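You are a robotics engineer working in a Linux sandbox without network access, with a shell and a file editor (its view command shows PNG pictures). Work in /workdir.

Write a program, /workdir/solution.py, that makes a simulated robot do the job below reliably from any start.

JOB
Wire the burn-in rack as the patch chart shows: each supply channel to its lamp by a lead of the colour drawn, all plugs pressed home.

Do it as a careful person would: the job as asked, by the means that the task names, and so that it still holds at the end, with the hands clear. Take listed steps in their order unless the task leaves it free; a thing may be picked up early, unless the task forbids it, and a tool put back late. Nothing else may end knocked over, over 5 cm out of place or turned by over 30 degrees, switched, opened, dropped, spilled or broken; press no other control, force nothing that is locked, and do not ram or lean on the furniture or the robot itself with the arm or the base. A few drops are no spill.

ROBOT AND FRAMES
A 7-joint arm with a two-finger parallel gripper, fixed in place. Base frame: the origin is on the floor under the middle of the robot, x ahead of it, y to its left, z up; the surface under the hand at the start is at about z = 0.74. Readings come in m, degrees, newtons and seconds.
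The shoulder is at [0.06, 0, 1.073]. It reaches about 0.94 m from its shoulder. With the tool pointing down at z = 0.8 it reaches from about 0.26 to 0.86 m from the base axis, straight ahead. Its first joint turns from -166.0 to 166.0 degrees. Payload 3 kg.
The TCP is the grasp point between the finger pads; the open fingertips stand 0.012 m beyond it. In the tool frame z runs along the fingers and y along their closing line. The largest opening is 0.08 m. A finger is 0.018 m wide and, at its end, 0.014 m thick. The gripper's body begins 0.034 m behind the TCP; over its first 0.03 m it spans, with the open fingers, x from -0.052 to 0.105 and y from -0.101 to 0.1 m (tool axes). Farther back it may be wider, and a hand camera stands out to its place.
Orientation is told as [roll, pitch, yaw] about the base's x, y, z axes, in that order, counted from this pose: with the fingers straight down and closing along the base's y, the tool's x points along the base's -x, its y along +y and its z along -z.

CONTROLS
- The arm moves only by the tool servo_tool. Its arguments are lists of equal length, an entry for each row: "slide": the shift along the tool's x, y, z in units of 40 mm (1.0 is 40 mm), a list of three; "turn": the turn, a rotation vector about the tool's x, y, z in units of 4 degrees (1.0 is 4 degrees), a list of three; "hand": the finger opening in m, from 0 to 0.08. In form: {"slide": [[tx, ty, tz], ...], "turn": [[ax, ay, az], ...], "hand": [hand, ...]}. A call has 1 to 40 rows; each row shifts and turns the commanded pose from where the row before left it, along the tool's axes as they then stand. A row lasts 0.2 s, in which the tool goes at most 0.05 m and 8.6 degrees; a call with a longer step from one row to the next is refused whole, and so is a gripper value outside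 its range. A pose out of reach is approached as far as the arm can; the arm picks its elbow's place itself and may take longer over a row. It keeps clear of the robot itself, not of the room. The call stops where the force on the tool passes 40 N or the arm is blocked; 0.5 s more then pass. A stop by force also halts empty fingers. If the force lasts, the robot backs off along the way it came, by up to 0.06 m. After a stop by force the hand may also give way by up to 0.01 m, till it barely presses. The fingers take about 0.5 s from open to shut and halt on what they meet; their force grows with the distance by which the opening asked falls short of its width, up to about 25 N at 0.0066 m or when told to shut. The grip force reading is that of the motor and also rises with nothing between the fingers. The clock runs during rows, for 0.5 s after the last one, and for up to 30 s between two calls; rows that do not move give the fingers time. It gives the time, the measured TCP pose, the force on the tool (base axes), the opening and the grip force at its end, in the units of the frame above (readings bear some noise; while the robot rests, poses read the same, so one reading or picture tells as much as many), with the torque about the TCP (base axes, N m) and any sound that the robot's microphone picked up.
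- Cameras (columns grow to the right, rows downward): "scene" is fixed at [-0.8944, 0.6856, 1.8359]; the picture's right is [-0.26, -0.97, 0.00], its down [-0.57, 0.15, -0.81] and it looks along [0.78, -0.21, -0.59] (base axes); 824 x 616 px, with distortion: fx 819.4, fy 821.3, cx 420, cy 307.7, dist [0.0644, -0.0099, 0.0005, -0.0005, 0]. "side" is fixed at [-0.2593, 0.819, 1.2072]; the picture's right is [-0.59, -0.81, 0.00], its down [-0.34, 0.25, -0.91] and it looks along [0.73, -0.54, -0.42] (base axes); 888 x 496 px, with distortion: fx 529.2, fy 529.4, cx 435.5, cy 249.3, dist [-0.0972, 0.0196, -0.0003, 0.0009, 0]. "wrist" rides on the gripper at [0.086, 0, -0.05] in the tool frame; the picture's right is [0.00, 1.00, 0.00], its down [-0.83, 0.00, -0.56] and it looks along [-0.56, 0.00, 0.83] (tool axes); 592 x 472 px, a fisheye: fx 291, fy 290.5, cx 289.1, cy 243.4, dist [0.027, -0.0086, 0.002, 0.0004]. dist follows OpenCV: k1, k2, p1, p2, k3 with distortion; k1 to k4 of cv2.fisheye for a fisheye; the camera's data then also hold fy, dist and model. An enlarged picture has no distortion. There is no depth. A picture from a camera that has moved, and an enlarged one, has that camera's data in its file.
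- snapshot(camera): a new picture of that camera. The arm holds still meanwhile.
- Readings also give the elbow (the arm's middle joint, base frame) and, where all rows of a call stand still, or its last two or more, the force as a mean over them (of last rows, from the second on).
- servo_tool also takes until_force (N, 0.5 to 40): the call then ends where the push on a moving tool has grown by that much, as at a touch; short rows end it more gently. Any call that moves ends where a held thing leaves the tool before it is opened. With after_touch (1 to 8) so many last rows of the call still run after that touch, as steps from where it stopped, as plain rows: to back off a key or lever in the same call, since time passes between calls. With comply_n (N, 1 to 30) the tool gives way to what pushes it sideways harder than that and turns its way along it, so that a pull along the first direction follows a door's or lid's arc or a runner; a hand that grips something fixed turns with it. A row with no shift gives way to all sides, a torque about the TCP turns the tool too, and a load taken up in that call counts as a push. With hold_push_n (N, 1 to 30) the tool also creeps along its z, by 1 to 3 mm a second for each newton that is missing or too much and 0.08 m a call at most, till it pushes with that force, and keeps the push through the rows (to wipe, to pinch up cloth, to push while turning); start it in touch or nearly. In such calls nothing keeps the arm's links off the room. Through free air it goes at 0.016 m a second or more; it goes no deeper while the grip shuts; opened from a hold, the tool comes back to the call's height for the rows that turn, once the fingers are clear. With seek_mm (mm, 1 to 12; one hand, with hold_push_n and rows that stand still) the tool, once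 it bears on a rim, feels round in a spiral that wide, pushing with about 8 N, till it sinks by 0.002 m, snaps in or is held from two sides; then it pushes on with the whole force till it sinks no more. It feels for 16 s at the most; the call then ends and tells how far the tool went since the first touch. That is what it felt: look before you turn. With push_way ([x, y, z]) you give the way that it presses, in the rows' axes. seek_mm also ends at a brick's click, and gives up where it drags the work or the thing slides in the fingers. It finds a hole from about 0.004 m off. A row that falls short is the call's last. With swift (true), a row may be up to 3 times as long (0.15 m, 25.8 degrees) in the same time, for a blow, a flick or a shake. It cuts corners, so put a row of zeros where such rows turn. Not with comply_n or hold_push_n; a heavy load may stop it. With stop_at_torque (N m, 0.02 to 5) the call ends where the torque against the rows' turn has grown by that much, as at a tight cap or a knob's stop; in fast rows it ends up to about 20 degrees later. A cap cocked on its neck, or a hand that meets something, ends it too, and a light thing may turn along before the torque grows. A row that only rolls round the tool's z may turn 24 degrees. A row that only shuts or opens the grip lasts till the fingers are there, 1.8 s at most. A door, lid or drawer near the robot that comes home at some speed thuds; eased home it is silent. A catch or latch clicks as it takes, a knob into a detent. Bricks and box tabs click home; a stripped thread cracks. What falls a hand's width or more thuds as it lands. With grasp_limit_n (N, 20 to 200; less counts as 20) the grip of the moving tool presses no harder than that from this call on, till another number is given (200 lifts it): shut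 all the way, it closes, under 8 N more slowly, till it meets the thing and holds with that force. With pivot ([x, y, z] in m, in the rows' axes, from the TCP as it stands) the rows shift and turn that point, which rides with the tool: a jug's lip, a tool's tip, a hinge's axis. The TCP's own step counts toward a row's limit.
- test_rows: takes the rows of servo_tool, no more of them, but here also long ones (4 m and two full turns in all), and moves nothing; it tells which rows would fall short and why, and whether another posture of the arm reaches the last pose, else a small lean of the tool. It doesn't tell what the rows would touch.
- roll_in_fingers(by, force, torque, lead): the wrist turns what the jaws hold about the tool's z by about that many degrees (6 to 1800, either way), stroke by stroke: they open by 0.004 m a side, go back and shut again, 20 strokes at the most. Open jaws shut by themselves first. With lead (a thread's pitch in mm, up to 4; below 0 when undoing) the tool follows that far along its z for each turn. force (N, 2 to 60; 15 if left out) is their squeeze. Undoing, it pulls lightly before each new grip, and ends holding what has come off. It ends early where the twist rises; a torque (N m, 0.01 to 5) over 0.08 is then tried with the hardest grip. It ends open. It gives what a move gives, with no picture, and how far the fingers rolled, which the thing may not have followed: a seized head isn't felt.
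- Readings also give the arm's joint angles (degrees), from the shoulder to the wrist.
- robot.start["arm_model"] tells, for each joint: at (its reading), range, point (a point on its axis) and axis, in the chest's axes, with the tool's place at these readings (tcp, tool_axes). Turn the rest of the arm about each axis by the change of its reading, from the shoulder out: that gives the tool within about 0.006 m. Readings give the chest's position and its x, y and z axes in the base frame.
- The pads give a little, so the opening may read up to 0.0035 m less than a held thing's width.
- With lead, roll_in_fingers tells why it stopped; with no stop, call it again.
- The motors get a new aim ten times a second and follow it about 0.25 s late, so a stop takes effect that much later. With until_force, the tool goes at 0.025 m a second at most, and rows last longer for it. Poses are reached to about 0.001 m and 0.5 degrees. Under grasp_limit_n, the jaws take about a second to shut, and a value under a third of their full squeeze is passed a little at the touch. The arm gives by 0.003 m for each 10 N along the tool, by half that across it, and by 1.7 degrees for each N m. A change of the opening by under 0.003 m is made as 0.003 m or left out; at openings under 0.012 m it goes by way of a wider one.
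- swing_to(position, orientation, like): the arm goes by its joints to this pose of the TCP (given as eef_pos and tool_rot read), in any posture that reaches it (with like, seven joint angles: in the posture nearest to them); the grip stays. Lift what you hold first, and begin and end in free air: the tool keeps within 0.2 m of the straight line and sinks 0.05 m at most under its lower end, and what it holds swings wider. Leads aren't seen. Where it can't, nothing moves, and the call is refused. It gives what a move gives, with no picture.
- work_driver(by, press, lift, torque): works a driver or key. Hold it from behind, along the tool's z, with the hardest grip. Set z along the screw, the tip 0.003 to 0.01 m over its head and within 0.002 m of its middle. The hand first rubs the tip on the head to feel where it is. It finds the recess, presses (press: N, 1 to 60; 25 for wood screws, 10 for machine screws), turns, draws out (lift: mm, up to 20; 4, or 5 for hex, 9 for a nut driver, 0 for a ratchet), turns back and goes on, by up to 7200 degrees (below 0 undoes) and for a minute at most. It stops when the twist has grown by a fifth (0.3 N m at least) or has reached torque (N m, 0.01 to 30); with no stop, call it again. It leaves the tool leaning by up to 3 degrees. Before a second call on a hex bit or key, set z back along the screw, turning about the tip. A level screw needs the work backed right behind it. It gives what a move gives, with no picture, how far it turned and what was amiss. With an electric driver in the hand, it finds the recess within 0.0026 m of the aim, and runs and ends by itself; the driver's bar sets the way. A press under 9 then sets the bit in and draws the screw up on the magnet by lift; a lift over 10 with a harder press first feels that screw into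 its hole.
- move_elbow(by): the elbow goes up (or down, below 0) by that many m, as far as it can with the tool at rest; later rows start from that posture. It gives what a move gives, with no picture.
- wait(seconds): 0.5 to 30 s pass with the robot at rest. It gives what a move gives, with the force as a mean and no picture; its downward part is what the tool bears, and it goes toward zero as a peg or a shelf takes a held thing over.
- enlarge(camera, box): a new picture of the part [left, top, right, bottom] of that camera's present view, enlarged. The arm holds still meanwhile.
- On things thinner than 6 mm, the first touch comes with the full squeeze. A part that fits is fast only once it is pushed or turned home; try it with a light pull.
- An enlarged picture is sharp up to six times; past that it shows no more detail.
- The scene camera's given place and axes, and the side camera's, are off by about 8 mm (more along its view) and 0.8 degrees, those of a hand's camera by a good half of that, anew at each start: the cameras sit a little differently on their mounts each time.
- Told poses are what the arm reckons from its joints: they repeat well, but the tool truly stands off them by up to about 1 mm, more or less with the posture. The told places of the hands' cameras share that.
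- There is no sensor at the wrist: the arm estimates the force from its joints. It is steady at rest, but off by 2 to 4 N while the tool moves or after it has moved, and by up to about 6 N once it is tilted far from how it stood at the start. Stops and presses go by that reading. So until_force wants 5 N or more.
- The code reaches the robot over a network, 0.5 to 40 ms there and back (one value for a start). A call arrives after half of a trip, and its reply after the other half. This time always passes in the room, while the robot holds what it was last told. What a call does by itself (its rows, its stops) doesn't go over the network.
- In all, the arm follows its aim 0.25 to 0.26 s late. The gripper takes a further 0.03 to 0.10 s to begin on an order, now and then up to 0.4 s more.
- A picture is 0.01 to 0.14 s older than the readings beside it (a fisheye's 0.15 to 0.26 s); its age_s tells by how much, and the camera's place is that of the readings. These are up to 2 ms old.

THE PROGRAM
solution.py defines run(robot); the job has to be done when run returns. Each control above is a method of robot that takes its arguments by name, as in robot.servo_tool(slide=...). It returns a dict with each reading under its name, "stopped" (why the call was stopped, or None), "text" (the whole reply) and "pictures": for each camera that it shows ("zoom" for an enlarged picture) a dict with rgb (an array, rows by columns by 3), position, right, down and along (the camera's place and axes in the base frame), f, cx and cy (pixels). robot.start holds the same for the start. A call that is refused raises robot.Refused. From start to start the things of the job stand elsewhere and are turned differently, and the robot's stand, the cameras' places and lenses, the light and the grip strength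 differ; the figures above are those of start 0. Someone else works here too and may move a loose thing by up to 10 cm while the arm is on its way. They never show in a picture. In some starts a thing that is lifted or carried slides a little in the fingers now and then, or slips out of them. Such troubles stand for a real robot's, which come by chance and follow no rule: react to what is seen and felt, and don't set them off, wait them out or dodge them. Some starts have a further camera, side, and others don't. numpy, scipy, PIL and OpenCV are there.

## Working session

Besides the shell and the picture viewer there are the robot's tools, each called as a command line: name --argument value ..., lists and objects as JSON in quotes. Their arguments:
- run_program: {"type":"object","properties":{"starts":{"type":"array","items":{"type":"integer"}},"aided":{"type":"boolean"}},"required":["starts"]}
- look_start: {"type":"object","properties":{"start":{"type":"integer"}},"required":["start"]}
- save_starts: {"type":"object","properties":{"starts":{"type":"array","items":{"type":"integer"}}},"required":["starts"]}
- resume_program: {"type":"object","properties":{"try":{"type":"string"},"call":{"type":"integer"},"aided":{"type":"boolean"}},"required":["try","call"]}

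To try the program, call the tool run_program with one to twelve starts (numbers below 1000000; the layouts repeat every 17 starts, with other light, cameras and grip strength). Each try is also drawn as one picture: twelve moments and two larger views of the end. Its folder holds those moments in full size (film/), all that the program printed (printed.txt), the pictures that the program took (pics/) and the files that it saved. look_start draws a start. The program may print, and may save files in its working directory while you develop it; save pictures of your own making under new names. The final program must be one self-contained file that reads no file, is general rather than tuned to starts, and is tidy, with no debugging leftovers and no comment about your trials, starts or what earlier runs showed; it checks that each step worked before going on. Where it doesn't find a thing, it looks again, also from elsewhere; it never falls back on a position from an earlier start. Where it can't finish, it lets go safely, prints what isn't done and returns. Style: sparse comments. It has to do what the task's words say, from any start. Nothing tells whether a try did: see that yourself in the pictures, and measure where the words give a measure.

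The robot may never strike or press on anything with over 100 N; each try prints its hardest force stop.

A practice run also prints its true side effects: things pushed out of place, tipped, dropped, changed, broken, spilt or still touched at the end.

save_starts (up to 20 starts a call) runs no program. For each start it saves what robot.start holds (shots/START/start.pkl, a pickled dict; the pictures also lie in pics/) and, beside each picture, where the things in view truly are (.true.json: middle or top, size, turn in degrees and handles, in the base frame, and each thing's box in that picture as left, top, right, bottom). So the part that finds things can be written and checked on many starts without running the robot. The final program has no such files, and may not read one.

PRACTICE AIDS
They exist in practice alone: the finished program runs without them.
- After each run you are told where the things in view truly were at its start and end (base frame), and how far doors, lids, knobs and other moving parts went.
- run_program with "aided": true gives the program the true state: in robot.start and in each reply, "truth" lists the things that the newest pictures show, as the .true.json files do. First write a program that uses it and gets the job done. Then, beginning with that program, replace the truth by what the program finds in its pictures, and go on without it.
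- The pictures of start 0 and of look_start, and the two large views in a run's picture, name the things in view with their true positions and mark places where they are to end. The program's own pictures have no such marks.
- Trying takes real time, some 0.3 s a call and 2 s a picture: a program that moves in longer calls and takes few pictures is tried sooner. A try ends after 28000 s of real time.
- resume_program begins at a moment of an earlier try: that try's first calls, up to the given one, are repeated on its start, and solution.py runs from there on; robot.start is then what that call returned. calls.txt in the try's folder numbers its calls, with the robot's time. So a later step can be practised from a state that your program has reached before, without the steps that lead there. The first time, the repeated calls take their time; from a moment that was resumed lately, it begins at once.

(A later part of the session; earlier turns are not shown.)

```bash
cd /workdir; python3 -c "
import cv2,numpy as np
a=cv2.imread('shots/14/pics/000_scene.png')[260:560,0:400]
b=cv2.imread('shots/15/pics/000_scene.png')[260:560,424:824]
cv2.imwrite('view/a.png',cv2.resize(np.hstack([a,b]),None,fx=2.4,fy=2.4,interpolation=cv2.INTER_CUBIC))
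import json
np.set_printoptions(precision=3,suppress=True,linewidth=200)
for i in range(17):
    P={}
    for c in ['scene','side','wrist']:
        t=json.load(open(f'shots/{i}/pics/000_{c}.true.json'))
        for x in t['things']:
            if 'plug' in x['name']: P[tuple(x['centre'])]=(x['name'][0],x['yaw'],x['tilt'])
    print(i,len(P),' '.join('%s(%.3f,%.3f,%.3f|%d,%d)'%(v[0],*k,v[1],v[2]) for k,v in P.items()))
"
```

```text
0 10 r(0.148,0.552,0.747|-9,90) r(0.205,0.532,0.747|-9,90) b(0.282,0.497,0.747|-44,90) b(0.325,0.453,0.747|-46,90) y(0.386,0.415,0.747|-31,90) y(0.438,0.381,0.747|-30,90) y(0.491,0.344,0.747|-50,90) y(0.528,0.295,0.747|-54,90) r(0.567,0.238,0.747|-44,90) r(0.603,0.193,0.747|-46,90)
1 10 r(0.254,0.578,0.747|-8,90) r(0.314,0.565,0.747|-9,90) b(0.325,0.512,0.747|-35,90) b(0.371,0.471,0.747|-45,90) y(0.433,0.379,0.747|-67,90) y(0.442,0.321,0.747|-80,90) y(0.509,0.312,0.747|-18,90) y(0.548,0.269,0.747|15,90) r(0.577,0.211,0.747|-67,90) r(0.598,0.155,0.747|-71,90)
2 10 r(0.139,0.693,0.747|-63,90) r(0.167,0.637,0.747|-63,90) b(0.304,0.544,0.747|-56,90) b(0.317,0.480,0.747|-53,90) y(0.344,0.588,0.747|-56,90) y(0.380,0.537,0.747|-56,90) y(0.408,0.450,0.747|-21,90) y(0.466,0.428,0.747|-21,90) r(0.553,0.362,0.747|-40,90) r(0.588,0.309,0.747|-38,90)
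3 10 r(0.226,0.706,0.747|-33,90) r(0.278,0.672,0.747|-33,90) b(0.306,0.552,0.747|-13,90) b(0.366,0.536,0.747|-18,90) y(0.429,0.447,0.747|-43,90) y(0.475,0.405,0.747|-44,90) y(0.529,0.355,0.747|-56,90) y(0.563,0.303,0.747|-56,90) r(0.652,0.320,0.747|-84,90) r(0.658,0.258,0.747|-84,90)
4 10 r(0.237,0.505,0.747|-52,90) r(0.276,0.456,0.747|-52,90) b(0.352,0.461,0.747|-49,90) b(0.393,0.415,0.747|-49,90) y(0.442,0.338,0.747|-61,90) y(0.472,0.283,0.747|-61,90) y(0.511,0.212,0.747|-28,90) y(0.558,0.178,0.747|-21,88) r(0.639,0.189,0.747|-42,90) r(0.685,0.147,0.747|-43,90)
5 10 r(0.305,0.593,0.747|-15,90) r(0.365,0.578,0.747|-15,90) b(0.431,0.383,0.747|-33,90) b(0.487,0.356,0.747|-30,90) y(0.529,0.405,0.747|-59,90) y(0.562,0.353,0.747|-58,90) y(0.614,0.311,0.747|-51,90) y(0.652,0.263,0.747|-55,90) r(0.558,0.225,0.747|-15,89) r(0.608,0.187,0.747|-19,90)
6 10 r(0.137,0.714,0.747|-34,90) r(0.187,0.678,0.747|-39,90) b(0.299,0.620,0.747|-81,90) b(0.309,0.559,0.747|-82,90) y(0.366,0.537,0.747|-32,90) y(0.419,0.504,0.747|-32,90) y(0.479,0.449,0.747|-34,90) y(0.527,0.411,0.747|-40,90) r(0.540,0.345,0.747|-47,90) r(0.584,0.299,0.747|-47,90)
7 10 r(0.115,0.633,0.747|-60,90) r(0.146,0.580,0.747|-60,90) b(0.188,0.500,0.747|-20,90) b(0.247,0.479,0.747|-20,90) y(0.308,0.506,0.747|-57,90) y(0.342,0.454,0.747|-57,90) y(0.411,0.339,0.747|-40,90) y(0.458,0.299,0.747|-40,90) r(0.514,0.259,0.747|-38,90) r(0.563,0.221,0.747|-38,90)
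8 10 r(0.281,0.692,0.747|-39,90) r(0.330,0.654,0.747|-39,90) b(0.381,0.587,0.747|-31,90) b(0.413,0.522,0.747|-41,89) y(0.470,0.535,0.747|-49,90) y(0.510,0.486,0.747|-51,90) y(0.529,0.450,0.747|-45,90) y(0.573,0.407,0.747|-45,90) r(0.642,0.371,0.747|-44,90) r(0.687,0.328,0.747|-44,90)
9 10 r(0.235,0.601,0.747|-60,90) r(0.266,0.547,0.747|-60,90) b(0.341,0.563,0.747|-57,90) b(0.372,0.509,0.747|-60,90) y(0.403,0.437,0.747|-75,90) y(0.418,0.377,0.747|-77,90) y(0.450,0.297,0.747|-13,90) y(0.511,0.280,0.747|-10,90) r(0.594,0.267,0.747|-37,90) r(0.644,0.230,0.747|-40,90)
10 10 r(0.216,0.638,0.747|-79,90) r(0.228,0.577,0.747|-79,90) b(0.345,0.574,0.747|-13,90) b(0.405,0.560,0.747|-13,90) y(0.423,0.454,0.747|-28,90) y(0.480,0.436,0.747|-31,90) y(0.524,0.384,0.747|-66,90) y(0.547,0.326,0.747|-64,90) r(0.626,0.324,0.747|-50,90) r(0.666,0.276,0.747|-50,90)
11 10 r(0.218,0.722,0.747|-61,90) r(0.248,0.668,0.747|-61,90) b(0.311,0.607,0.747|-56,90) b(0.345,0.556,0.747|-56,90) y(0.375,0.501,0.747|-32,90) y(0.427,0.468,0.747|-32,90) y(0.501,0.400,0.747|-28,90) y(0.556,0.371,0.747|-28,90) r(0.576,0.301,0.747|-39,90) r(0.620,0.260,0.747|-46,90)
12 10 r(0.267,0.524,0.747|-66,90) r(0.292,0.467,0.747|-66,90) b(0.385,0.474,0.747|-55,90) b(0.421,0.423,0.747|-55,90) y(0.470,0.343,0.747|-60,90) y(0.500,0.290,0.747|-60,90) y(0.561,0.254,0.747|-22,90) y(0.619,0.231,0.747|-22,90) r(0.624,0.150,0.747|-30,90) r(0.678,0.120,0.747|-32,89)
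13 10 r(0.252,0.700,0.747|-73,90) r(0.270,0.640,0.747|-73,90) b(0.326,0.597,0.747|-51,90) b(0.365,0.548,0.747|-51,90) y(0.423,0.522,0.747|-17,90) y(0.464,0.453,0.747|-20,90) y(0.563,0.480,0.747|-40,90) y(0.610,0.439,0.747|-44,90) r(0.621,0.365,0.747|-50,90) r(0.638,0.300,0.747|-37,90)
14 10 r(0.229,0.775,0.747|-41,90) r(0.275,0.734,0.747|-41,90) b(0.319,0.633,0.747|-58,90) b(0.352,0.580,0.747|-58,90) y(0.401,0.516,0.747|-14,90) y(0.461,0.501,0.747|-14,90) y(0.499,0.430,0.747|-24,90) y(0.555,0.405,0.747|-24,90) r(0.581,0.314,0.747|-43,90) r(0.657,0.323,0.747|-26,90)
15 10 r(0.365,0.593,0.747|-49,90) r(0.406,0.547,0.747|-49,90) b(0.446,0.522,0.747|-39,90) b(0.492,0.483,0.747|-42,90) y(0.516,0.367,0.747|-63,90) y(0.531,0.309,0.747|-77,90) y(0.620,0.304,0.747|-43,90) y(0.665,0.262,0.747|-43,90) r(0.702,0.206,0.747|-49,90) r(0.742,0.161,0.747|-55,89)
16 10 r(0.292,0.670,0.747|-35,90) r(0.342,0.634,0.747|-35,90) b(0.371,0.576,0.747|-29,90) b(0.425,0.545,0.747|-29,90) y(0.429,0.433,0.747|-54,90) y(0.466,0.383,0.747|-54,90) y(0.530,0.373,0.747|-37,90) y(0.580,0.336,0.747|-37,90) r(0.628,0.279,0.747|-61,90) r(0.658,0.224,0.747|-61,90)
```

View /workdir/view/a.png

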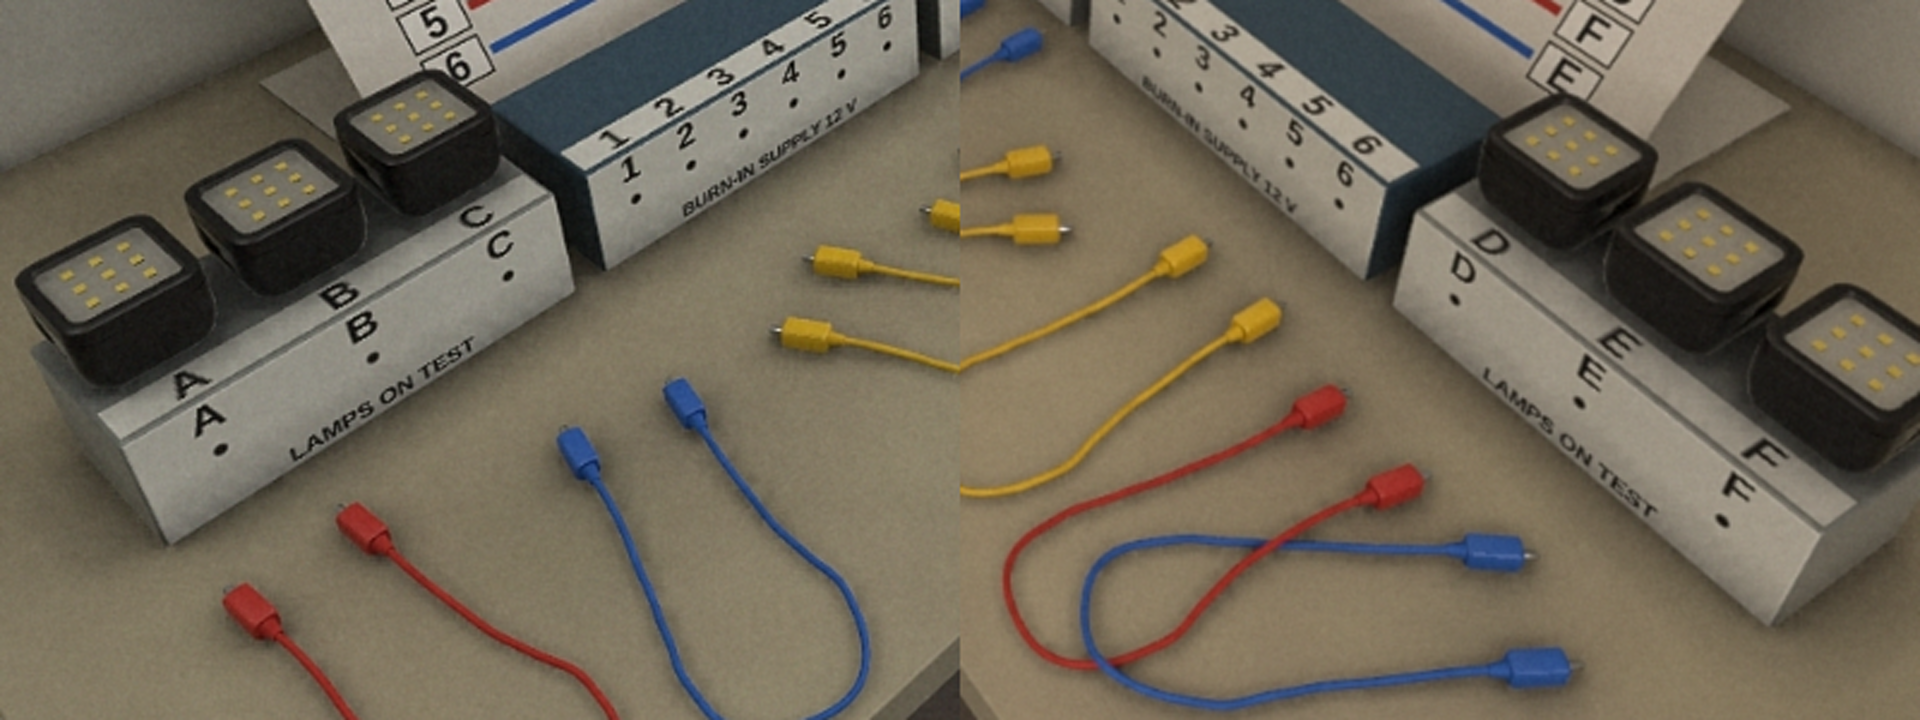

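```bash
mkdir -p /workdir/dev && cd /workdir && cat > dev/base.py <<'EOF'
import pickle, time
import numpy as np, cv2
from scipy.spatial.transform import Rotation as Rot
R0 = np.diag([-1.0, 1.0, -1.0])
def rot_of(rpy): return Rot.from_euler('xyz', rpy, degrees=True).as_matrix() @ R0
def ori(yaw, tilt=0.0, roll=0.0):
    return Rot.from_euler('xyz', [roll, -tilt, yaw], degrees=True).as_matrix() @ R0
class Arm:
    def __init__(s, robot):
        s.r = robot; s.take(robot.start); s.hand = 0.08; s.n = 0; s.log=[]
    def take(s, rep):
        s.rep = rep; s.p = np.array(rep['eef_pos']); s.R = rot_of(rep['tool_rot']); return rep
    def rows(s, p, R, step=0.04, ang=7.0, hand=None, p0=None, Rs=None):
        p0 = s.p if p0 is None else p0; Rs = s.R if Rs is None else Rs
        rv = Rot.from_matrix(Rs.T @ R).as_rotvec()
        n = max(1, int(np.ceil(max(np.linalg.norm(p - p0) / step, np.degrees(np.linalg.norm(rv)) / ang))))
        sl, tu = [], []
        for i in range(n):
            Ri = Rs @ Rot.from_rotvec(rv * i / n).as_matrix()
            sl.append((Ri.T @ (p - p0) / n / 0.04).tolist()); tu.append((np.degrees(rv) / n / 4).tolist())
        return sl, tu
    def go(s, p, R=None, hand=None, step=0.04, ang=7.0, **kw):
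        p = np.array(p, float); R = s.R if R is None else R
        if hand is not None: s.hand = hand
        sl, tu = s.rows(p, R, step, ang)
        t=time.time()
        rep = s.take(s.r.servo_tool(slide=sl, turn=tu, hand=[s.hand] * len(sl), **kw))
        print('go', np.round(p,4), '->', s.p, rep['tool_rot'], 'F', rep['contact_force'], 'gap', rep['finger_gap'], rep['grip_force'], 'stop', rep['stopped'], list(rep.get('pictures',{})), 't', rep['time_s'], 'real %.1f'%(time.time()-t))
        return rep
    def snap(s, cam='wrist', box=None, tag=''):
        t=time.time()
        rep = s.r.snapshot(camera=cam) if box is None else s.r.enlarge(camera=cam, box=box)
        pic = rep['pictures'][cam if box is None else 'zoom']
        d = dict(pic); d['p'] = s.p.copy(); d['R'] = s.R.copy(); d['tag']=tag; d['truth']=rep.get('truth')
        pickle.dump(d, open('snap%03d.pkl' % s.n, 'wb')); s.n += 1
        print('snap', s.n-1, tag, pic['rgb'].shape, pic['f'], 'real %.1f'%(time.time()-t), [k for k in rep])
        return d
EOF
cat > dev/e1.py <<'EOF'
def run(robot):
    a = Arm(robot)
    yaw = 52
    n = np.array([np.cos(np.radians(yaw)), np.sin(np.radians(yaw)), 0]); t = np.array([-n[1], n[0], 0])
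    c = np.array([0.46, 0.36, 0.0])
    rep = a.go(c + [0,0,0.98], ori(yaw)); print(rep['text'])
    a.snap()
    for s_ in (0, 0.25, -0.25):
        a.go(c + t*s_ + [0,0,0.88], ori(yaw)); a.snap()
        a.go(c + t*s_ + [0,0,0.84], ori(yaw,20)); a.snap()
        d = a.snap(box=[148,118,444,354]); print({k:v for k,v in d.items() if k!='rgb'})
        a.go(c + t*s_ + [0,0,0.88], ori(yaw))
    a.go(c + [0,0,0.88], ori(yaw,20))
    a.snap('scene'); a.snap('side'); a.snap('side', box=[250,100,600,400])
    a.go([0.528,0.295,0.80], ori(36), hand=0.03); a.snap(); a.snap(box=[200,200,400,400]); a.snap('side', box=[300,100,600,400])
    a.go([0.528,0.295,0.95], ori(36), hand=0.03)
EOF
cat dev/base.py dev/e1.py > solution.py
```

```text
(no output)
```

run_program --starts '[0]' --aided true

```text
start 0: the program ran to its end; ended at 22 s after 29 calls; force stops 0; side effects: none; picture: runs/002_start0/film.png
truly, at the start (base frame, m): red patch lead middle [0.155, 0.42, 0.745]; red plug middle [0.148, 0.552, 0.747], turned -9.0 degrees; red plug middle [0.205, 0.532, 0.747], turned -9.0 degrees; blue patch lead middle [0.214, 0.389, 0.743]; blue plug middle [0.282, 0.497, 0.747], turned -44.0 degrees; blue plug middle [0.325, 0.453, 0.747], turned -46.0 degrees; yellow patch lead middle [0.349, 0.291, 0.744]; yellow plug middle [0.386, 0.415, 0.747], turned -31.0 degrees; yellow plug middle [0.438, 0.381, 0.747], turned -30.0 degrees; yellow patch lead middle [0.412, 0.244, 0.744]; yellow plug middle [0.491, 0.344, 0.747], turned -50.0 degrees; yellow plug middle [0.528, 0.295, 0.747], turned -54.0 degrees; red patch lead middle [0.5, 0.126, 0.744]; red plug middle [0.567, 0.238, 0.747], turned -44.0 degrees; red plug middle [0.603, 0.193, 0.747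], turned -46.0 degrees; blue patch lead middle [0.598, 0.093, 0.744]
truly, at the end (base frame, m): red patch lead middle [0.155, 0.42, 0.745]; red plug middle [0.148, 0.552, 0.747], turned -9.0 degrees; red plug middle [0.205, 0.532, 0.747], turned -9.0 degrees; blue patch lead middle [0.214, 0.389, 0.743]; blue plug middle [0.282, 0.497, 0.747], turned -44.0 degrees; blue plug middle [0.325, 0.453, 0.747], turned -46.0 degrees; yellow patch lead middle [0.349, 0.291, 0.744]; yellow plug middle [0.386, 0.415, 0.747], turned -31.0 degrees; yellow plug middle [0.438, 0.381, 0.747], turned -30.0 degrees; yellow patch lead middle [0.412, 0.244, 0.744]; yellow plug middle [0.491, 0.344, 0.747], turned -50.0 degrees; yellow plug middle [0.528, 0.295, 0.747], turned -54.0 degrees; red patch lead middle [0.5, 0.126, 0.744]; red plug middle [0.567, 0.238, 0.747], turned -44.0 degrees; red plug middle [0.603, 0.193, 0.747], turned -46.0 degrees; blue patch lead middle [0.598, 0.093, 0.744]
 0.014, 0.046], 'yaw': -31.0, 'tilt': 90, 'foot_top_z': [0.74, 0.754]}, {'name': 'yellow plug', 'centre': [0.438, 0.381, 0.747], 'size': [0.014, 0.014, 0.046], 'yaw': -30.0, 'tilt': 90, 'foot_top_z': [0.74, 0.754]}, {'name': 'yellow patch lead', 'centre': [0.412, 0.244, 0.744], 'corners': [[0.369, 0.175, 0.744], [0.511, 0.283, 0.747], [0.475, 0.331, 0.747], [0.336, 0.225, 0.746]], 'top_z': 0.747}, {'name': 'yellow plug', 'centre': [0.491, 0.344, 0.747], 'size': [0.014, 0.014, 0.046], 'yaw': -50.0, 'tilt': 90, 'foot_top_z': [0.74, 0.754]}, {'name': 'yellow plug', 'centre': [0.528, 0.295, 0.747], 'size': [0.014, 0.014, 0.046], 'yaw': -54.0, 'tilt': 90, 'foot_top_z': [0.74, 0.754]}, {'name': 'red patch lead', 'centre': [0.5, 0.126, 0.744], 'corners': [[0.466, 0.051, 0.747], [0.588, 0.178, 0.747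], [0.553, 0.223, 0.747], [0.429, 0.098, 0.742]], 'top_z': 0.748}, {'name': 'red plug', 'centre': [0.567, 0.238, 0.747], 'size': [0.014, 0.014, 0.046], 'yaw': -44.0, 'tilt': 90, 'foot_top_z': [0.74, 0.754]}, {'name': 'red plug', 'centre': [0.603, 0.193, 0.747], 'size': [0.014, 0.014, 0.046], 'yaw': -46.0, 'tilt': 90, 'foot_top_z': [0.74, 0.754]}, {'name': 'blue patch lead', 'centre': [0.598, 0.093, 0.744], 'corners': [[0.538, 0.038, 0.742], [0.706, 0.102, 0.747], [0.683, 0.16, 0.747], [0.52, 0.095, 0.745]], 'top_z': 0.747}]}
go [0.657  0.2061 0.88  ] -> [0.6569 0.2056 0.8795] [0.3, -0.3, 51.7] F [0.5, -1.9, 0.8] gap 0.08 0.0 stop None [] t 17.0 real 0.8
go [0.46 0.36 0.88] -> [0.4592 0.3598 0.8801] [-0.4, -20.0, 52.0] F [0.5, -1.1, 1.8] gap 0.08 0.0 stop None [] t 18.9 real 1.9
snap 10  (616, 824, 3) 819.4 real 1.7 ['stopped', 'text', 'taken', 'truth', 'pictures']
snap 11  (496, 888, 3) 529.2 real 1.4 ['stopped', 'text', 'taken', 'truth', 'pictures']
snap 12  (498, 888, 3) 861.4 real 1.5 ['stopped', 'text', '1.63 times; it has an f, cx and cy of its own', 'truth', 'pictures']
go [0.528 0.295 0.8  ] -> [0.5287 0.2947 0.7993] [0.3, 0.4, 36.4] F [0.8, -0.8, 0.2] gap 0.0296 0.0 stop None [] t 20.3 real 0.9
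snap 13  (472, 592, 3) 291.0 real 1.6 ['stopped', 'text', 'taken', 'truth', 'pictures']
snap 14  (592, 592, 3) 749.1 real 1.3 ['stopped', 'text', '2.57 times; it has an f, cx and cy of its own', 'truth', 'pictures']
snap 15  (498, 888, 3) 864.7 real 1.3 ['stopped', 'text', '1.63 times; it has an f, cx and cy of its own', 'truth', 'pictures']
go [0.528 0.295 0.95 ] -> [0.5271 0.2956 0.9497] [-0.1, -0.1, 35.9] F [1.3, -1.2, -1.3] gap 0.0296 0.0 stop None [] t 21.8 real 0.8
```

```bash
cd /workdir; ls runs/002_start0 runs/002_start0/pics; cut -c1-330 runs/002_start0/printed.txt; cat runs/002_start0/calls.txt | cut -c1-150 | head
```

```text
runs/002_start0:
calls.txt
film
film.png
pics
printed.txt
snap000.pkl
snap001.pkl
snap002.pkl
snap003.pkl
snap004.pkl
snap005.pkl
snap006.pkl
snap007.pkl
snap008.pkl
snap009.pkl
snap010.pkl
snap011.pkl
snap012.pkl
snap013.pkl
snap014.pkl
snap015.pkl
solution.py

runs/002_start0/pics:
000_scene.json
000_scene.png
000_side.json
000_side.png
000_wrist.json
000_wrist.png
002_wrist.json
002_wrist.png
004_wrist.json
004_wrist.png
006_wrist.json
006_wrist.png
007_zoom.json
007_zoom.png
011_wrist.json
011_wrist.png
013_wrist.json
013_wrist.png
014_zoom.json
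014_zoom.png
018_wrist.json
018_wrist.png
020_wrist.json
020_wrist.png
021_zoom.json
021_zoom.png
025_scene.json
025_scene.png
026_side.json
026_side.png
027_zoom.json
027_zoom.png
029_wrist.json
029_wrist.png
030_zoom.json
030_zoom.png
031_zoom.json
031_zoom.png
go [0.46 0.36 0.98] -> [0.4597 0.3604 0.9789] [0.1, 0.2, 52.0] F [1.4, -1.1, 0.9] gap 0.08 0.1 stop None [] t 2.2 real 0.9
time_s: 2.2
eef_pos: [0.4597, 0.3604, 0.9789]
tool_rot: [0.1, 0.2, 52.0]
contact_force: [1.4, -1.1, 0.9]
wrist_torque: [0.07, 0.08, 0.1]
finger_gap: 0.08
grip_force: 0.1
joint angles: [35.4, 5.1, 6.7, 126.8, -0.7, 48.4, -9.5]
elbow: [0.144, 0.0711, 1.381]
joints allow a turn about the tool's z of: [130.0, -200.0]
chest position: [-0.0001, -0.0001, 1.073]
chest axes: [[1.0, 0.0, 0.0001], [0.0, 1.0, 0.0001], [-0.0001, -0.0001, 1.0]]
snap 0  (472, 592, 3) 291.0 real 2.0 ['stopped', 'text', 'taken', 'truth', 'pictures']
go [0.46 0.36 0.88] -> [0.461  0.3599 0.881 ] [-0.1, -0.3, 51.9] F [-0.2, -0.5, -0.8] gap 0.08 0.0 stop None [] t 3.3 real 0.6
snap 1  (472, 592, 3) 291.0 real 1.6 ['stopped', 'text', 'taken', 'truth', 'pictures']
go [0.46 0.36 0.84] -> [0.4597 0.3595 0.8394] [0.0, -19.9, 52.2] F [0.7, -1.3, 1.2] gap 0.08 0.1 stop None [] t 4.5 real 0.6
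snap 2  (472, 592, 3) 291.0 real 1.4 ['stopped', 'text', 'taken', 'truth', 'pictures']
snap 3  (592, 592, 3) 499.6 real 1.2 ['stopped', 'text', '1.72 times; it has an f, cx and cy of its own', 'truth', 'pictures']
{'position': array([0.399 , 0.2822, 0.8578]), 'right': array([-7.910e-01,  6.118e-01, -5.000e-04]), 'down': array([0.3575, 0.4628, 0.8113]), 'along': array([ 0.4966,  0.6415, -0.5848]), 'f': 499.6, 'cx': 279.3, 'cy': 312.5, 'age_s': 0.175, 'p': array([0.4597, 0.3595, 0.8394]), 'R': array([[-5.76309226e-01, -7.90155012e-01,  2.08
       [-7.42973377e-01,  6.12907054e-01,  2.68952608e-01],
       [-3.40379550e-01, -2.77555756e-17, -9.40288127e-01]]), 'tag': '', 'truth': [{'name': 'red patch lead', 'centre': [0.155, 0.42, 0.745], 'corners': [[0.11, 0.359, 0.743], [0.166, 0.338, 0.747], [0.201, 0.512, 0.747], [0.145, 0.532, 0.747]], 'top_z': 0.747}, {'name': 'red plug', 'centre': [0.148, 0.552, 0.747], 'size': [0.01
go [0.46 0.36 0.88] -> [0.4595 0.3604 0.8803] [-0.2, 0.0, 52.1] F [0.8, -0.4, -0.8] gap 0.08 0.0 stop None [] t 5.7 real 0.6
go [0.263  0.5139 0.88  ] -> [0.2651 0.5141 0.8805] [0.0, 0.0, 51.9] F [0.8, -3.5, 1.3] gap 0.08 0.2 stop None [] t 8.4 real 1.8
snap 4  (472, 592, 3) 291.0 real 1.4 ['stopped', 'text', 'taken', 'truth', 'pictures']
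go [0.263  0.5139 0.84  ] -> [0.262  0.514  0.8396] [0.3, -19.9, 51.7] F [0.7, -1.4, 0.9] gap 0.08 0.1 stop None [] t 10.3 real 0.8
snap 5  (472, 592, 3) 291.0 real 1.4 ['stopped', 'text', 'taken', 'truth', 'pictures']
snap 6  (592, 592, 3) 499.6 real 1.4 ['stopped', 'text', '1.72 times; it has an f, cx and cy of its own', 'truth', 'pictures']
{'position': array([0.2006, 0.4375, 0.8584]), 'right': array([-0.7866,  0.6174,  0.0031]), 'down': array([0.3636, 0.4592, 0.8105]), 'along': array([ 0.499 ,  0.6387, -0.5857]), 'f': 499.6, 'cx': 279.3, 'cy': 312.5, 'age_s': 0.2, 'p': array([0.262 , 0.514 , 0.8396]), 'R': array([[-0.58277086, -0.78587019,  0.20684816],
       [-0.7379159 ,  0.6183719 ,  0.27036331],
       [-0.34037955,  0.00492331, -0.94027524]]), 'tag': '', 'truth': [{'name': 'red patch lead', 'centre': [0.155, 0.42, 0.745], 'corners': [[0.11, 0.359, 0.743], [0.166, 0.338, 0.747], [0.201, 0.512, 0.747], [0.145, 0.532, 0.747]], 'top_z': 0.747}, {'name': 'red plug', 'centre': [0.148, 0.552, 0.747], 'size': [0.014, 0.014, 0.
go [0.263  0.5139 0.88  ] -> [0.2627 0.5134 0.8807] [0.0, -0.1, 52.3] F [0.8, -1.9, -0.4] gap 0.08 0.1 stop None [] t 11.5 real 0.8
go [0.657  0.2061 0.88  ] -> [0.6566 0.2045 0.8794] [0.3, -0.1, 51.9] F [0.4, -2.2, 0.8] gap 0.08 0.1 stop None [] t 14.6 real 2.6
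snap 7  (472, 592, 3) 291.0 real 1.9 ['stopped', 'text', 'taken', 'truth', 'pictures']
go [0.657  0.2061 0.84  ] -> [0.6576 0.2066 0.8404] [-0.5, -19.7, 52.3] F [0.4, -2.5, 2.2] gap 0.08 0.1 stop None [] t 15.8 real 0.8
snap 8  (472, 592, 3) 291.0 real 1.6 ['stopped', 'text', 'taken', 'truth', 'pictures']
snap 9  (592, 592, 3) 499.6 real 1.4 ['stopped', 'text', '1.72 times; it has an f, cx and cy of its own', 'truth', 'pictures']
{'position': array([0.5967, 0.1296, 0.8594]), 'right': array([-0.7898,  0.6133, -0.0089]), 'down': array([0.3552, 0.4691, 0.8085]), 'along': array([ 0.5001,  0.6355, -0.5883]), 'f': 499.6, 'cx': 279.3, 'cy': 312.5, 'age_s': 0.206, 'p': array([0.6576, 0.2066, 0.8404]), 'R': array([[-0.5757347 , -0.78939449,  0.21303966],
       [-0.74491365,  0.61383128,  0.26137103],
       [-0.33709526, -0.00821578, -0.9414347 ]]), 'tag': '', 'truth': [{'name': 'red patch lead', 'centre': [0.155, 0.42, 0.745], 'corners': [[0.11, 0.359, 0.743], [0.166, 0.338, 0.747], [0.201, 0.512, 0.747], [0.145, 0.532, 0.747]], 'top_z': 0.747}, {'name': 'red plug', 'centre': [0.148, 0.552, 0.747], 'size': [0.014, 0.014, 0.
go [0.657  0.2061 0.88  ] -> [0.6569 0.2056 0.8795] [0.3, -0.3, 51.7] F [0.5, -1.9, 0.8] gap 0.08 0.0 stop None [] t 17.0 real 0.8
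go [0.46 0.36 0.88] -> [0.4592 0.3598 0.8801] [-0.4, -20.0, 52.0] F [0.5, -1.1, 1.8] gap 0.08 0.0 stop None [] t 18.9 real 1.9
snap 10  (616, 824, 3) 819.4 real 1.7 ['stopped', 'text', 'taken', 'truth', 'pictures']
snap 11  (496, 888, 3) 529.2 real 1.4 ['stopped', 'text', 'taken', 'truth', 'pictures']
snap 12  (498, 888, 3) 861.4 real 1.5 ['stopped', 'text', '1.63 times; it has an f, cx and cy of its own', 'truth', 'pictures']
go [0.528 0.295 0.8  ] -> [0.5287 0.2947 0.7993] [0.3, 0.4, 36.4] F [0.8, -0.8, 0.2] gap 0.0296 0.0 stop None [] t 20.3 real 0.9
snap 13  (472, 592, 3) 291.0 real 1.6 ['stopped', 'text', 'taken', 'truth', 'pictures']
snap 14  (592, 592, 3) 749.1 real 1.3 ['stopped', 'text', '2.57 times; it has an f, cx and cy of its own', 'truth', 'pictures']
snap 15  (498, 888, 3) 864.7 real 1.3 ['stopped', 'text', '1.63 times; it has an f, cx and cy of its own', 'truth', 'pictures']
go [0.528 0.295 0.95 ] -> [0.5271 0.2956 0.9497] [-0.1, -0.1, 35.9] F [1.3, -1.2, -1.3] gap 0.0296 0.0 stop None [] t 21.8 real 0.8
1 2.2 s servo_tool
2 2.2 s snapshot
3 3.3 s servo_tool
4 3.4 s snapshot
5 4.5 s servo_tool
6 4.5 s snapshot
7 4.5 s enlarge
8 5.7 s servo_tool
9 8.4 s servo_tool
10 8.4 s snapshot
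```

```bash
cd /workdir; cat > dev/mont.py <<'EOF'
import sys,cv2,numpy as np
def mont(files,out,cols=3,w=660,h=None,label=True):
    ims=[]
    for f in files:
        im=cv2.imread(f) if isinstance(f,str) else f
        hh=h or int(w*0.8)
        s=min(w/im.shape[1],hh/im.shape[0])
        r=cv2.resize(im,None,fx=s,fy=s,interpolation=cv2.INTER_AREA if s<1 else cv2.INTER_CUBIC)
        c=np.zeros((hh,w,3),np.uint8); c[:min(hh,r.shape[0]),:min(w,r.shape[1])]=r[:hh,:w]
        if label and isinstance(f,str): cv2.putText(c,f.split('/')[-1],(4,16),0,0.5,(0,255,0),1)
        ims.append(c)
    while len(ims)%cols: ims.append(np.zeros_like(ims[0]))
    cv2.imwrite(out,np.vstack([np.hstack(ims[i:i+cols]) for i in range(0,len(ims),cols)]))
if __name__=='__main__':
    mont(sys.argv[4:],sys.argv[1],int(sys.argv[2]),int(sys.argv[3]))
EOF
P=runs/002_start0/pics; python3 dev/mont.py view/a.png 3 640 $P/002_wrist.png $P/004_wrist.png $P/006_wrist.png $P/007_zoom.png $P/013_wrist.png $P/014_zoom.png $P/029_wrist.png $P/030_zoom.png $P/031_zoom.png
```

```text
(no output)
```

View /workdir/view/a.png

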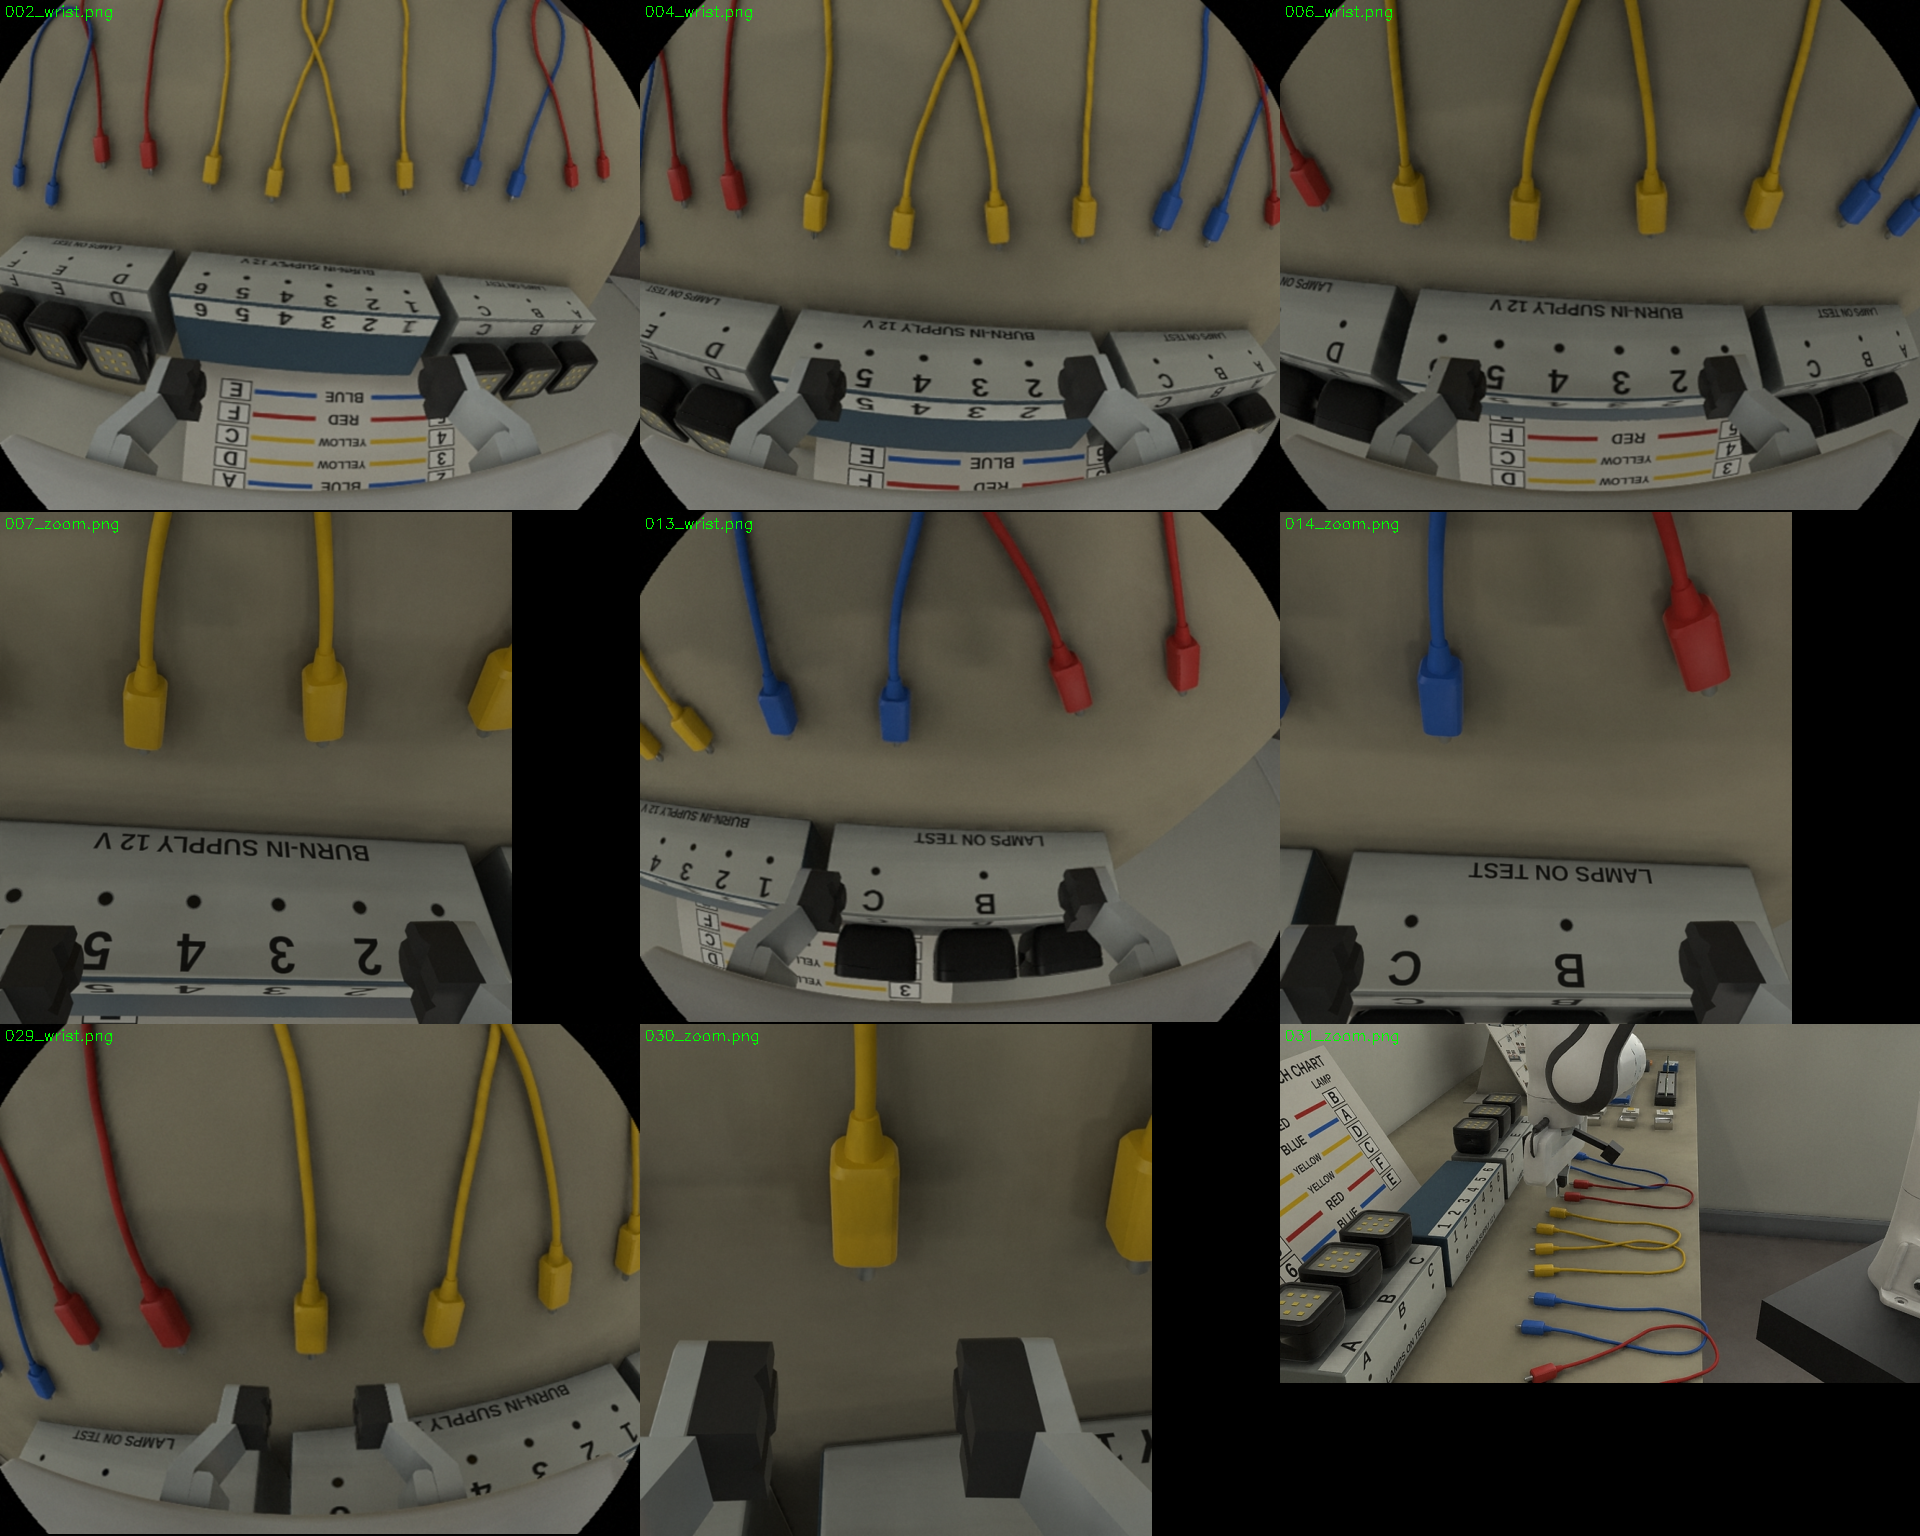

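```bash
cd /workdir; cat > dev/cam.py <<'EOF'
import numpy as np, cv2, pickle
np.set_printoptions(precision=4,suppress=True,linewidth=200)
def K(p): return np.array([[p['f'],0,p['cx']],[0,p.get('fy',p['f']),p['cy']],[0,0,1.]])
def axes(p):
    M=np.array([p['right'],p['down'],p['along']]).T
    u,s,vt=np.linalg.svd(M); return u@vt
def rays(p,uv):
    uv=np.array(uv,float).reshape(-1,1,2)
    if p.get('model')=='fisheye': n=cv2.fisheye.undistortPoints(uv,K(p),np.array(p['dist'],float))
    else: n=cv2.undistortPoints(uv,K(p),np.array(p.get('dist',[0]*5),float))
    d=np.c_[n.reshape(-1,2),np.ones(len(uv))]@axes(p).T
    return d/np.linalg.norm(d,axis=1)[:,None]
def proj(p,P):
    c=(np.array(P,float).reshape(-1,3)-p['position'])@axes(p)
    if p.get('model')=='fisheye':
        r=np.hypot(c[:,0],c[:,1])+1e-12; th=np.arctan2(r,c[:,2]); k=p['dist']
        td=th*(1+k[0]*th**2+k[1]*th**4+k[2]*th**6+k[3]*th**8)
        return np.c_[p['f']*td*c[:,0]/r+p['cx'],p['fy']*td*c[:,1]/r+p['cy']]
    return cv2.projectPoints(c,np.zeros(3),np.zeros(3),K(p),np.array(p.get('dist',[0]*5),float))[0].reshape(-1,2)
def tri(obs):
    A=np.zeros((3,3));b=np.zeros(3)
    for p,uv in obs:
        d=rays(p,uv)[0];M=np.eye(3)-np.outer(d,d);A+=M;b+=M@p['position']
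    P=np.linalg.solve(A,b)
    return P,[float(np.round(np.linalg.norm(proj(p,P)[0]-uv),1)) for p,uv in obs]
def load(run,i): return pickle.load(open(f'/workdir/runs/{run}/snap{i:03d}.pkl','rb'))
EOF
cat > dev/m1.py <<'EOF'
from cam import *
S=[load('002_start0',i) for i in range(16)]
def dots(p):
    g=cv2.cvtColor(p['rgb'],cv2.COLOR_RGB2GRAY).astype(np.float32)
    bg=cv2.morphologyEx(g,cv2.MORPH_CLOSE,np.ones((25,25),np.uint8))
    m=((g<0.6*bg)&(bg>40)).astype(np.uint8)
    n,l,st,c=cv2.connectedComponentsWithStats(m)
    out=[]
    for i in range(1,n):
        x,y,w,h,a=st[i]
        if 8<a<400 and a>0.62*w*h and max(w,h)<2*min(w,h): out.append((*np.round(c[i],1),a))
    return out
for i in (0,1,2,3,4,5,6,7,8,9): print(i,[tuple(float(x) for x in d) for d in dots(S[i])])
EOF
cd dev; python3 m1.py; cd ..; P=runs/002_start0/pics; python3 dev/mont.py view/a.png 2 960 $P/027_zoom.png $P/026_side.png $P/004_wrist.png $P/011_wrist.png
```

```text
0 [(292.4, 33.1, 34.0), (119.5, 245.0, 10.0), (292.3, 248.0, 11.0), (305.1, 248.7, 9.0), (227.6, 256.6, 19.0), (265.8, 260.3, 17.0), (563.0, 259.6, 14.0), (304.2, 263.8, 16.0), (341.0, 267.0, 13.0), (375.9, 269.9, 14.0), (440.1, 274.2, 9.0), (331.7, 367.4, 56.0), (392.4, 374.0, 11.0), (329.4, 409.0, 24.0), (328.6, 429.6, 20.0)]
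1 [(108.3, 276.9, 10.0), (185.7, 287.3, 9.0), (20.3, 290.4, 14.0), (79.2, 304.1, 25.0), (517.0, 304.2, 10.0), (309.9, 308.0, 42.0), (164.5, 319.5, 38.0), (211.9, 325.6, 39.0), (261.9, 330.6, 41.0), (527.5, 329.5, 10.0), (359.4, 335.8, 34.0), (477.1, 333.6, 19.0), (580.2, 381.5, 183.0), (341.3, 427.5, 65.0), (325.0, 448.6, 36.0)]
2 [(311.5, 287.6, 63.0), (57.9, 299.3, 35.0), (149.9, 312.6, 54.0), (202.2, 317.7, 60.0), (487.1, 317.6, 23.0), (258.0, 321.5, 60.0), (410.9, 322.4, 41.0), (313.2, 323.5, 59.0), (365.3, 323.6, 50.0), (207.0, 371.1, 10.0), (253.5, 373.5, 22.0), (332.3, 405.5, 51.0), (331.7, 443.7, 19.0)]
3 [(15.4, 443.1, 230.0), (121.8, 446.7, 215.0), (223.6, 450.2, 205.0), (321.5, 453.6, 193.0), (415.4, 456.8, 181.0), (505.7, 460.1, 171.0)]
4 [(286.0, 43.3, 103.0), (447.0, 135.3, 10.0), (368.5, 154.5, 14.0), (356.8, 159.1, 19.0), (259.9, 182.2, 22.0), (43.9, 283.8, 10.0), (13.8, 304.6, 13.0), (155.3, 304.0, 9.0), (37.3, 311.5, 15.0), (64.9, 319.0, 20.0), (272.0, 325.9, 31.0), (96.7, 326.2, 23.0), (346.7, 330.0, 44.0), (133.2, 334.0, 27.0), (3.2, 343.5, 28.0), (224.9, 347.4, 37.0), (51.7, 351.7, 10.0), (318.0, 354.4, 34.0), (54.4, 356.1, 10.0), (266.4, 415.8, 268.0), (154.6, 419.1, 52.0), (462.5, 428.5, 13.0)]
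5 [(279.1, 301.2, 53.0), (20.7, 303.7, 21.0), (48.8, 309.4, 25.0), (81.6, 315.7, 31.0), (119.9, 321.6, 40.0), (217.6, 331.8, 47.0), (317.5, 335.6, 48.0), (319.4, 362.0, 224.0), (347.6, 386.0, 57.0), (276.4, 430.1, 24.0), (159.1, 434.3, 13.0)]
6 [(198.8, 163.5, 12.0), (0.7, 182.0, 10.0), (151.4, 472.7, 173.0), (330.7, 477.1, 157.0), (373.0, 585.9, 133.0)]
7 [(562.2, 196.9, 35.0), (511.0, 229.5, 17.0), (238.8, 280.1, 44.0), (290.3, 284.2, 58.0), (144.0, 295.9, 38.0), (249.5, 307.8, 48.0), (554.5, 310.5, 10.0), (357.8, 314.3, 38.0), (450.5, 315.0, 24.0), (483.9, 314.2, 19.0), (512.0, 313.5, 14.0), (182.6, 385.7, 20.0), (580.7, 388.6, 112.0), (498.1, 399.0, 31.0)]
8 [(367.5, 79.4, 10.0), (576.1, 189.6, 41.0), (551.3, 219.8, 15.0), (122.4, 291.0, 64.0), (243.0, 302.8, 79.0), (569.1, 300.4, 9.0), (528.5, 303.5, 18.0), (551.0, 302.0, 13.0), (501.0, 305.3, 26.0), (367.4, 307.9, 66.0), (467.3, 306.9, 36.0), (474.9, 369.3, 10.0), (295.0, 377.0, 255.0), (418.2, 395.0, 10.0)]
9 [(199.3, 417.5, 252.0), (419.7, 428.5, 218.0)]
```

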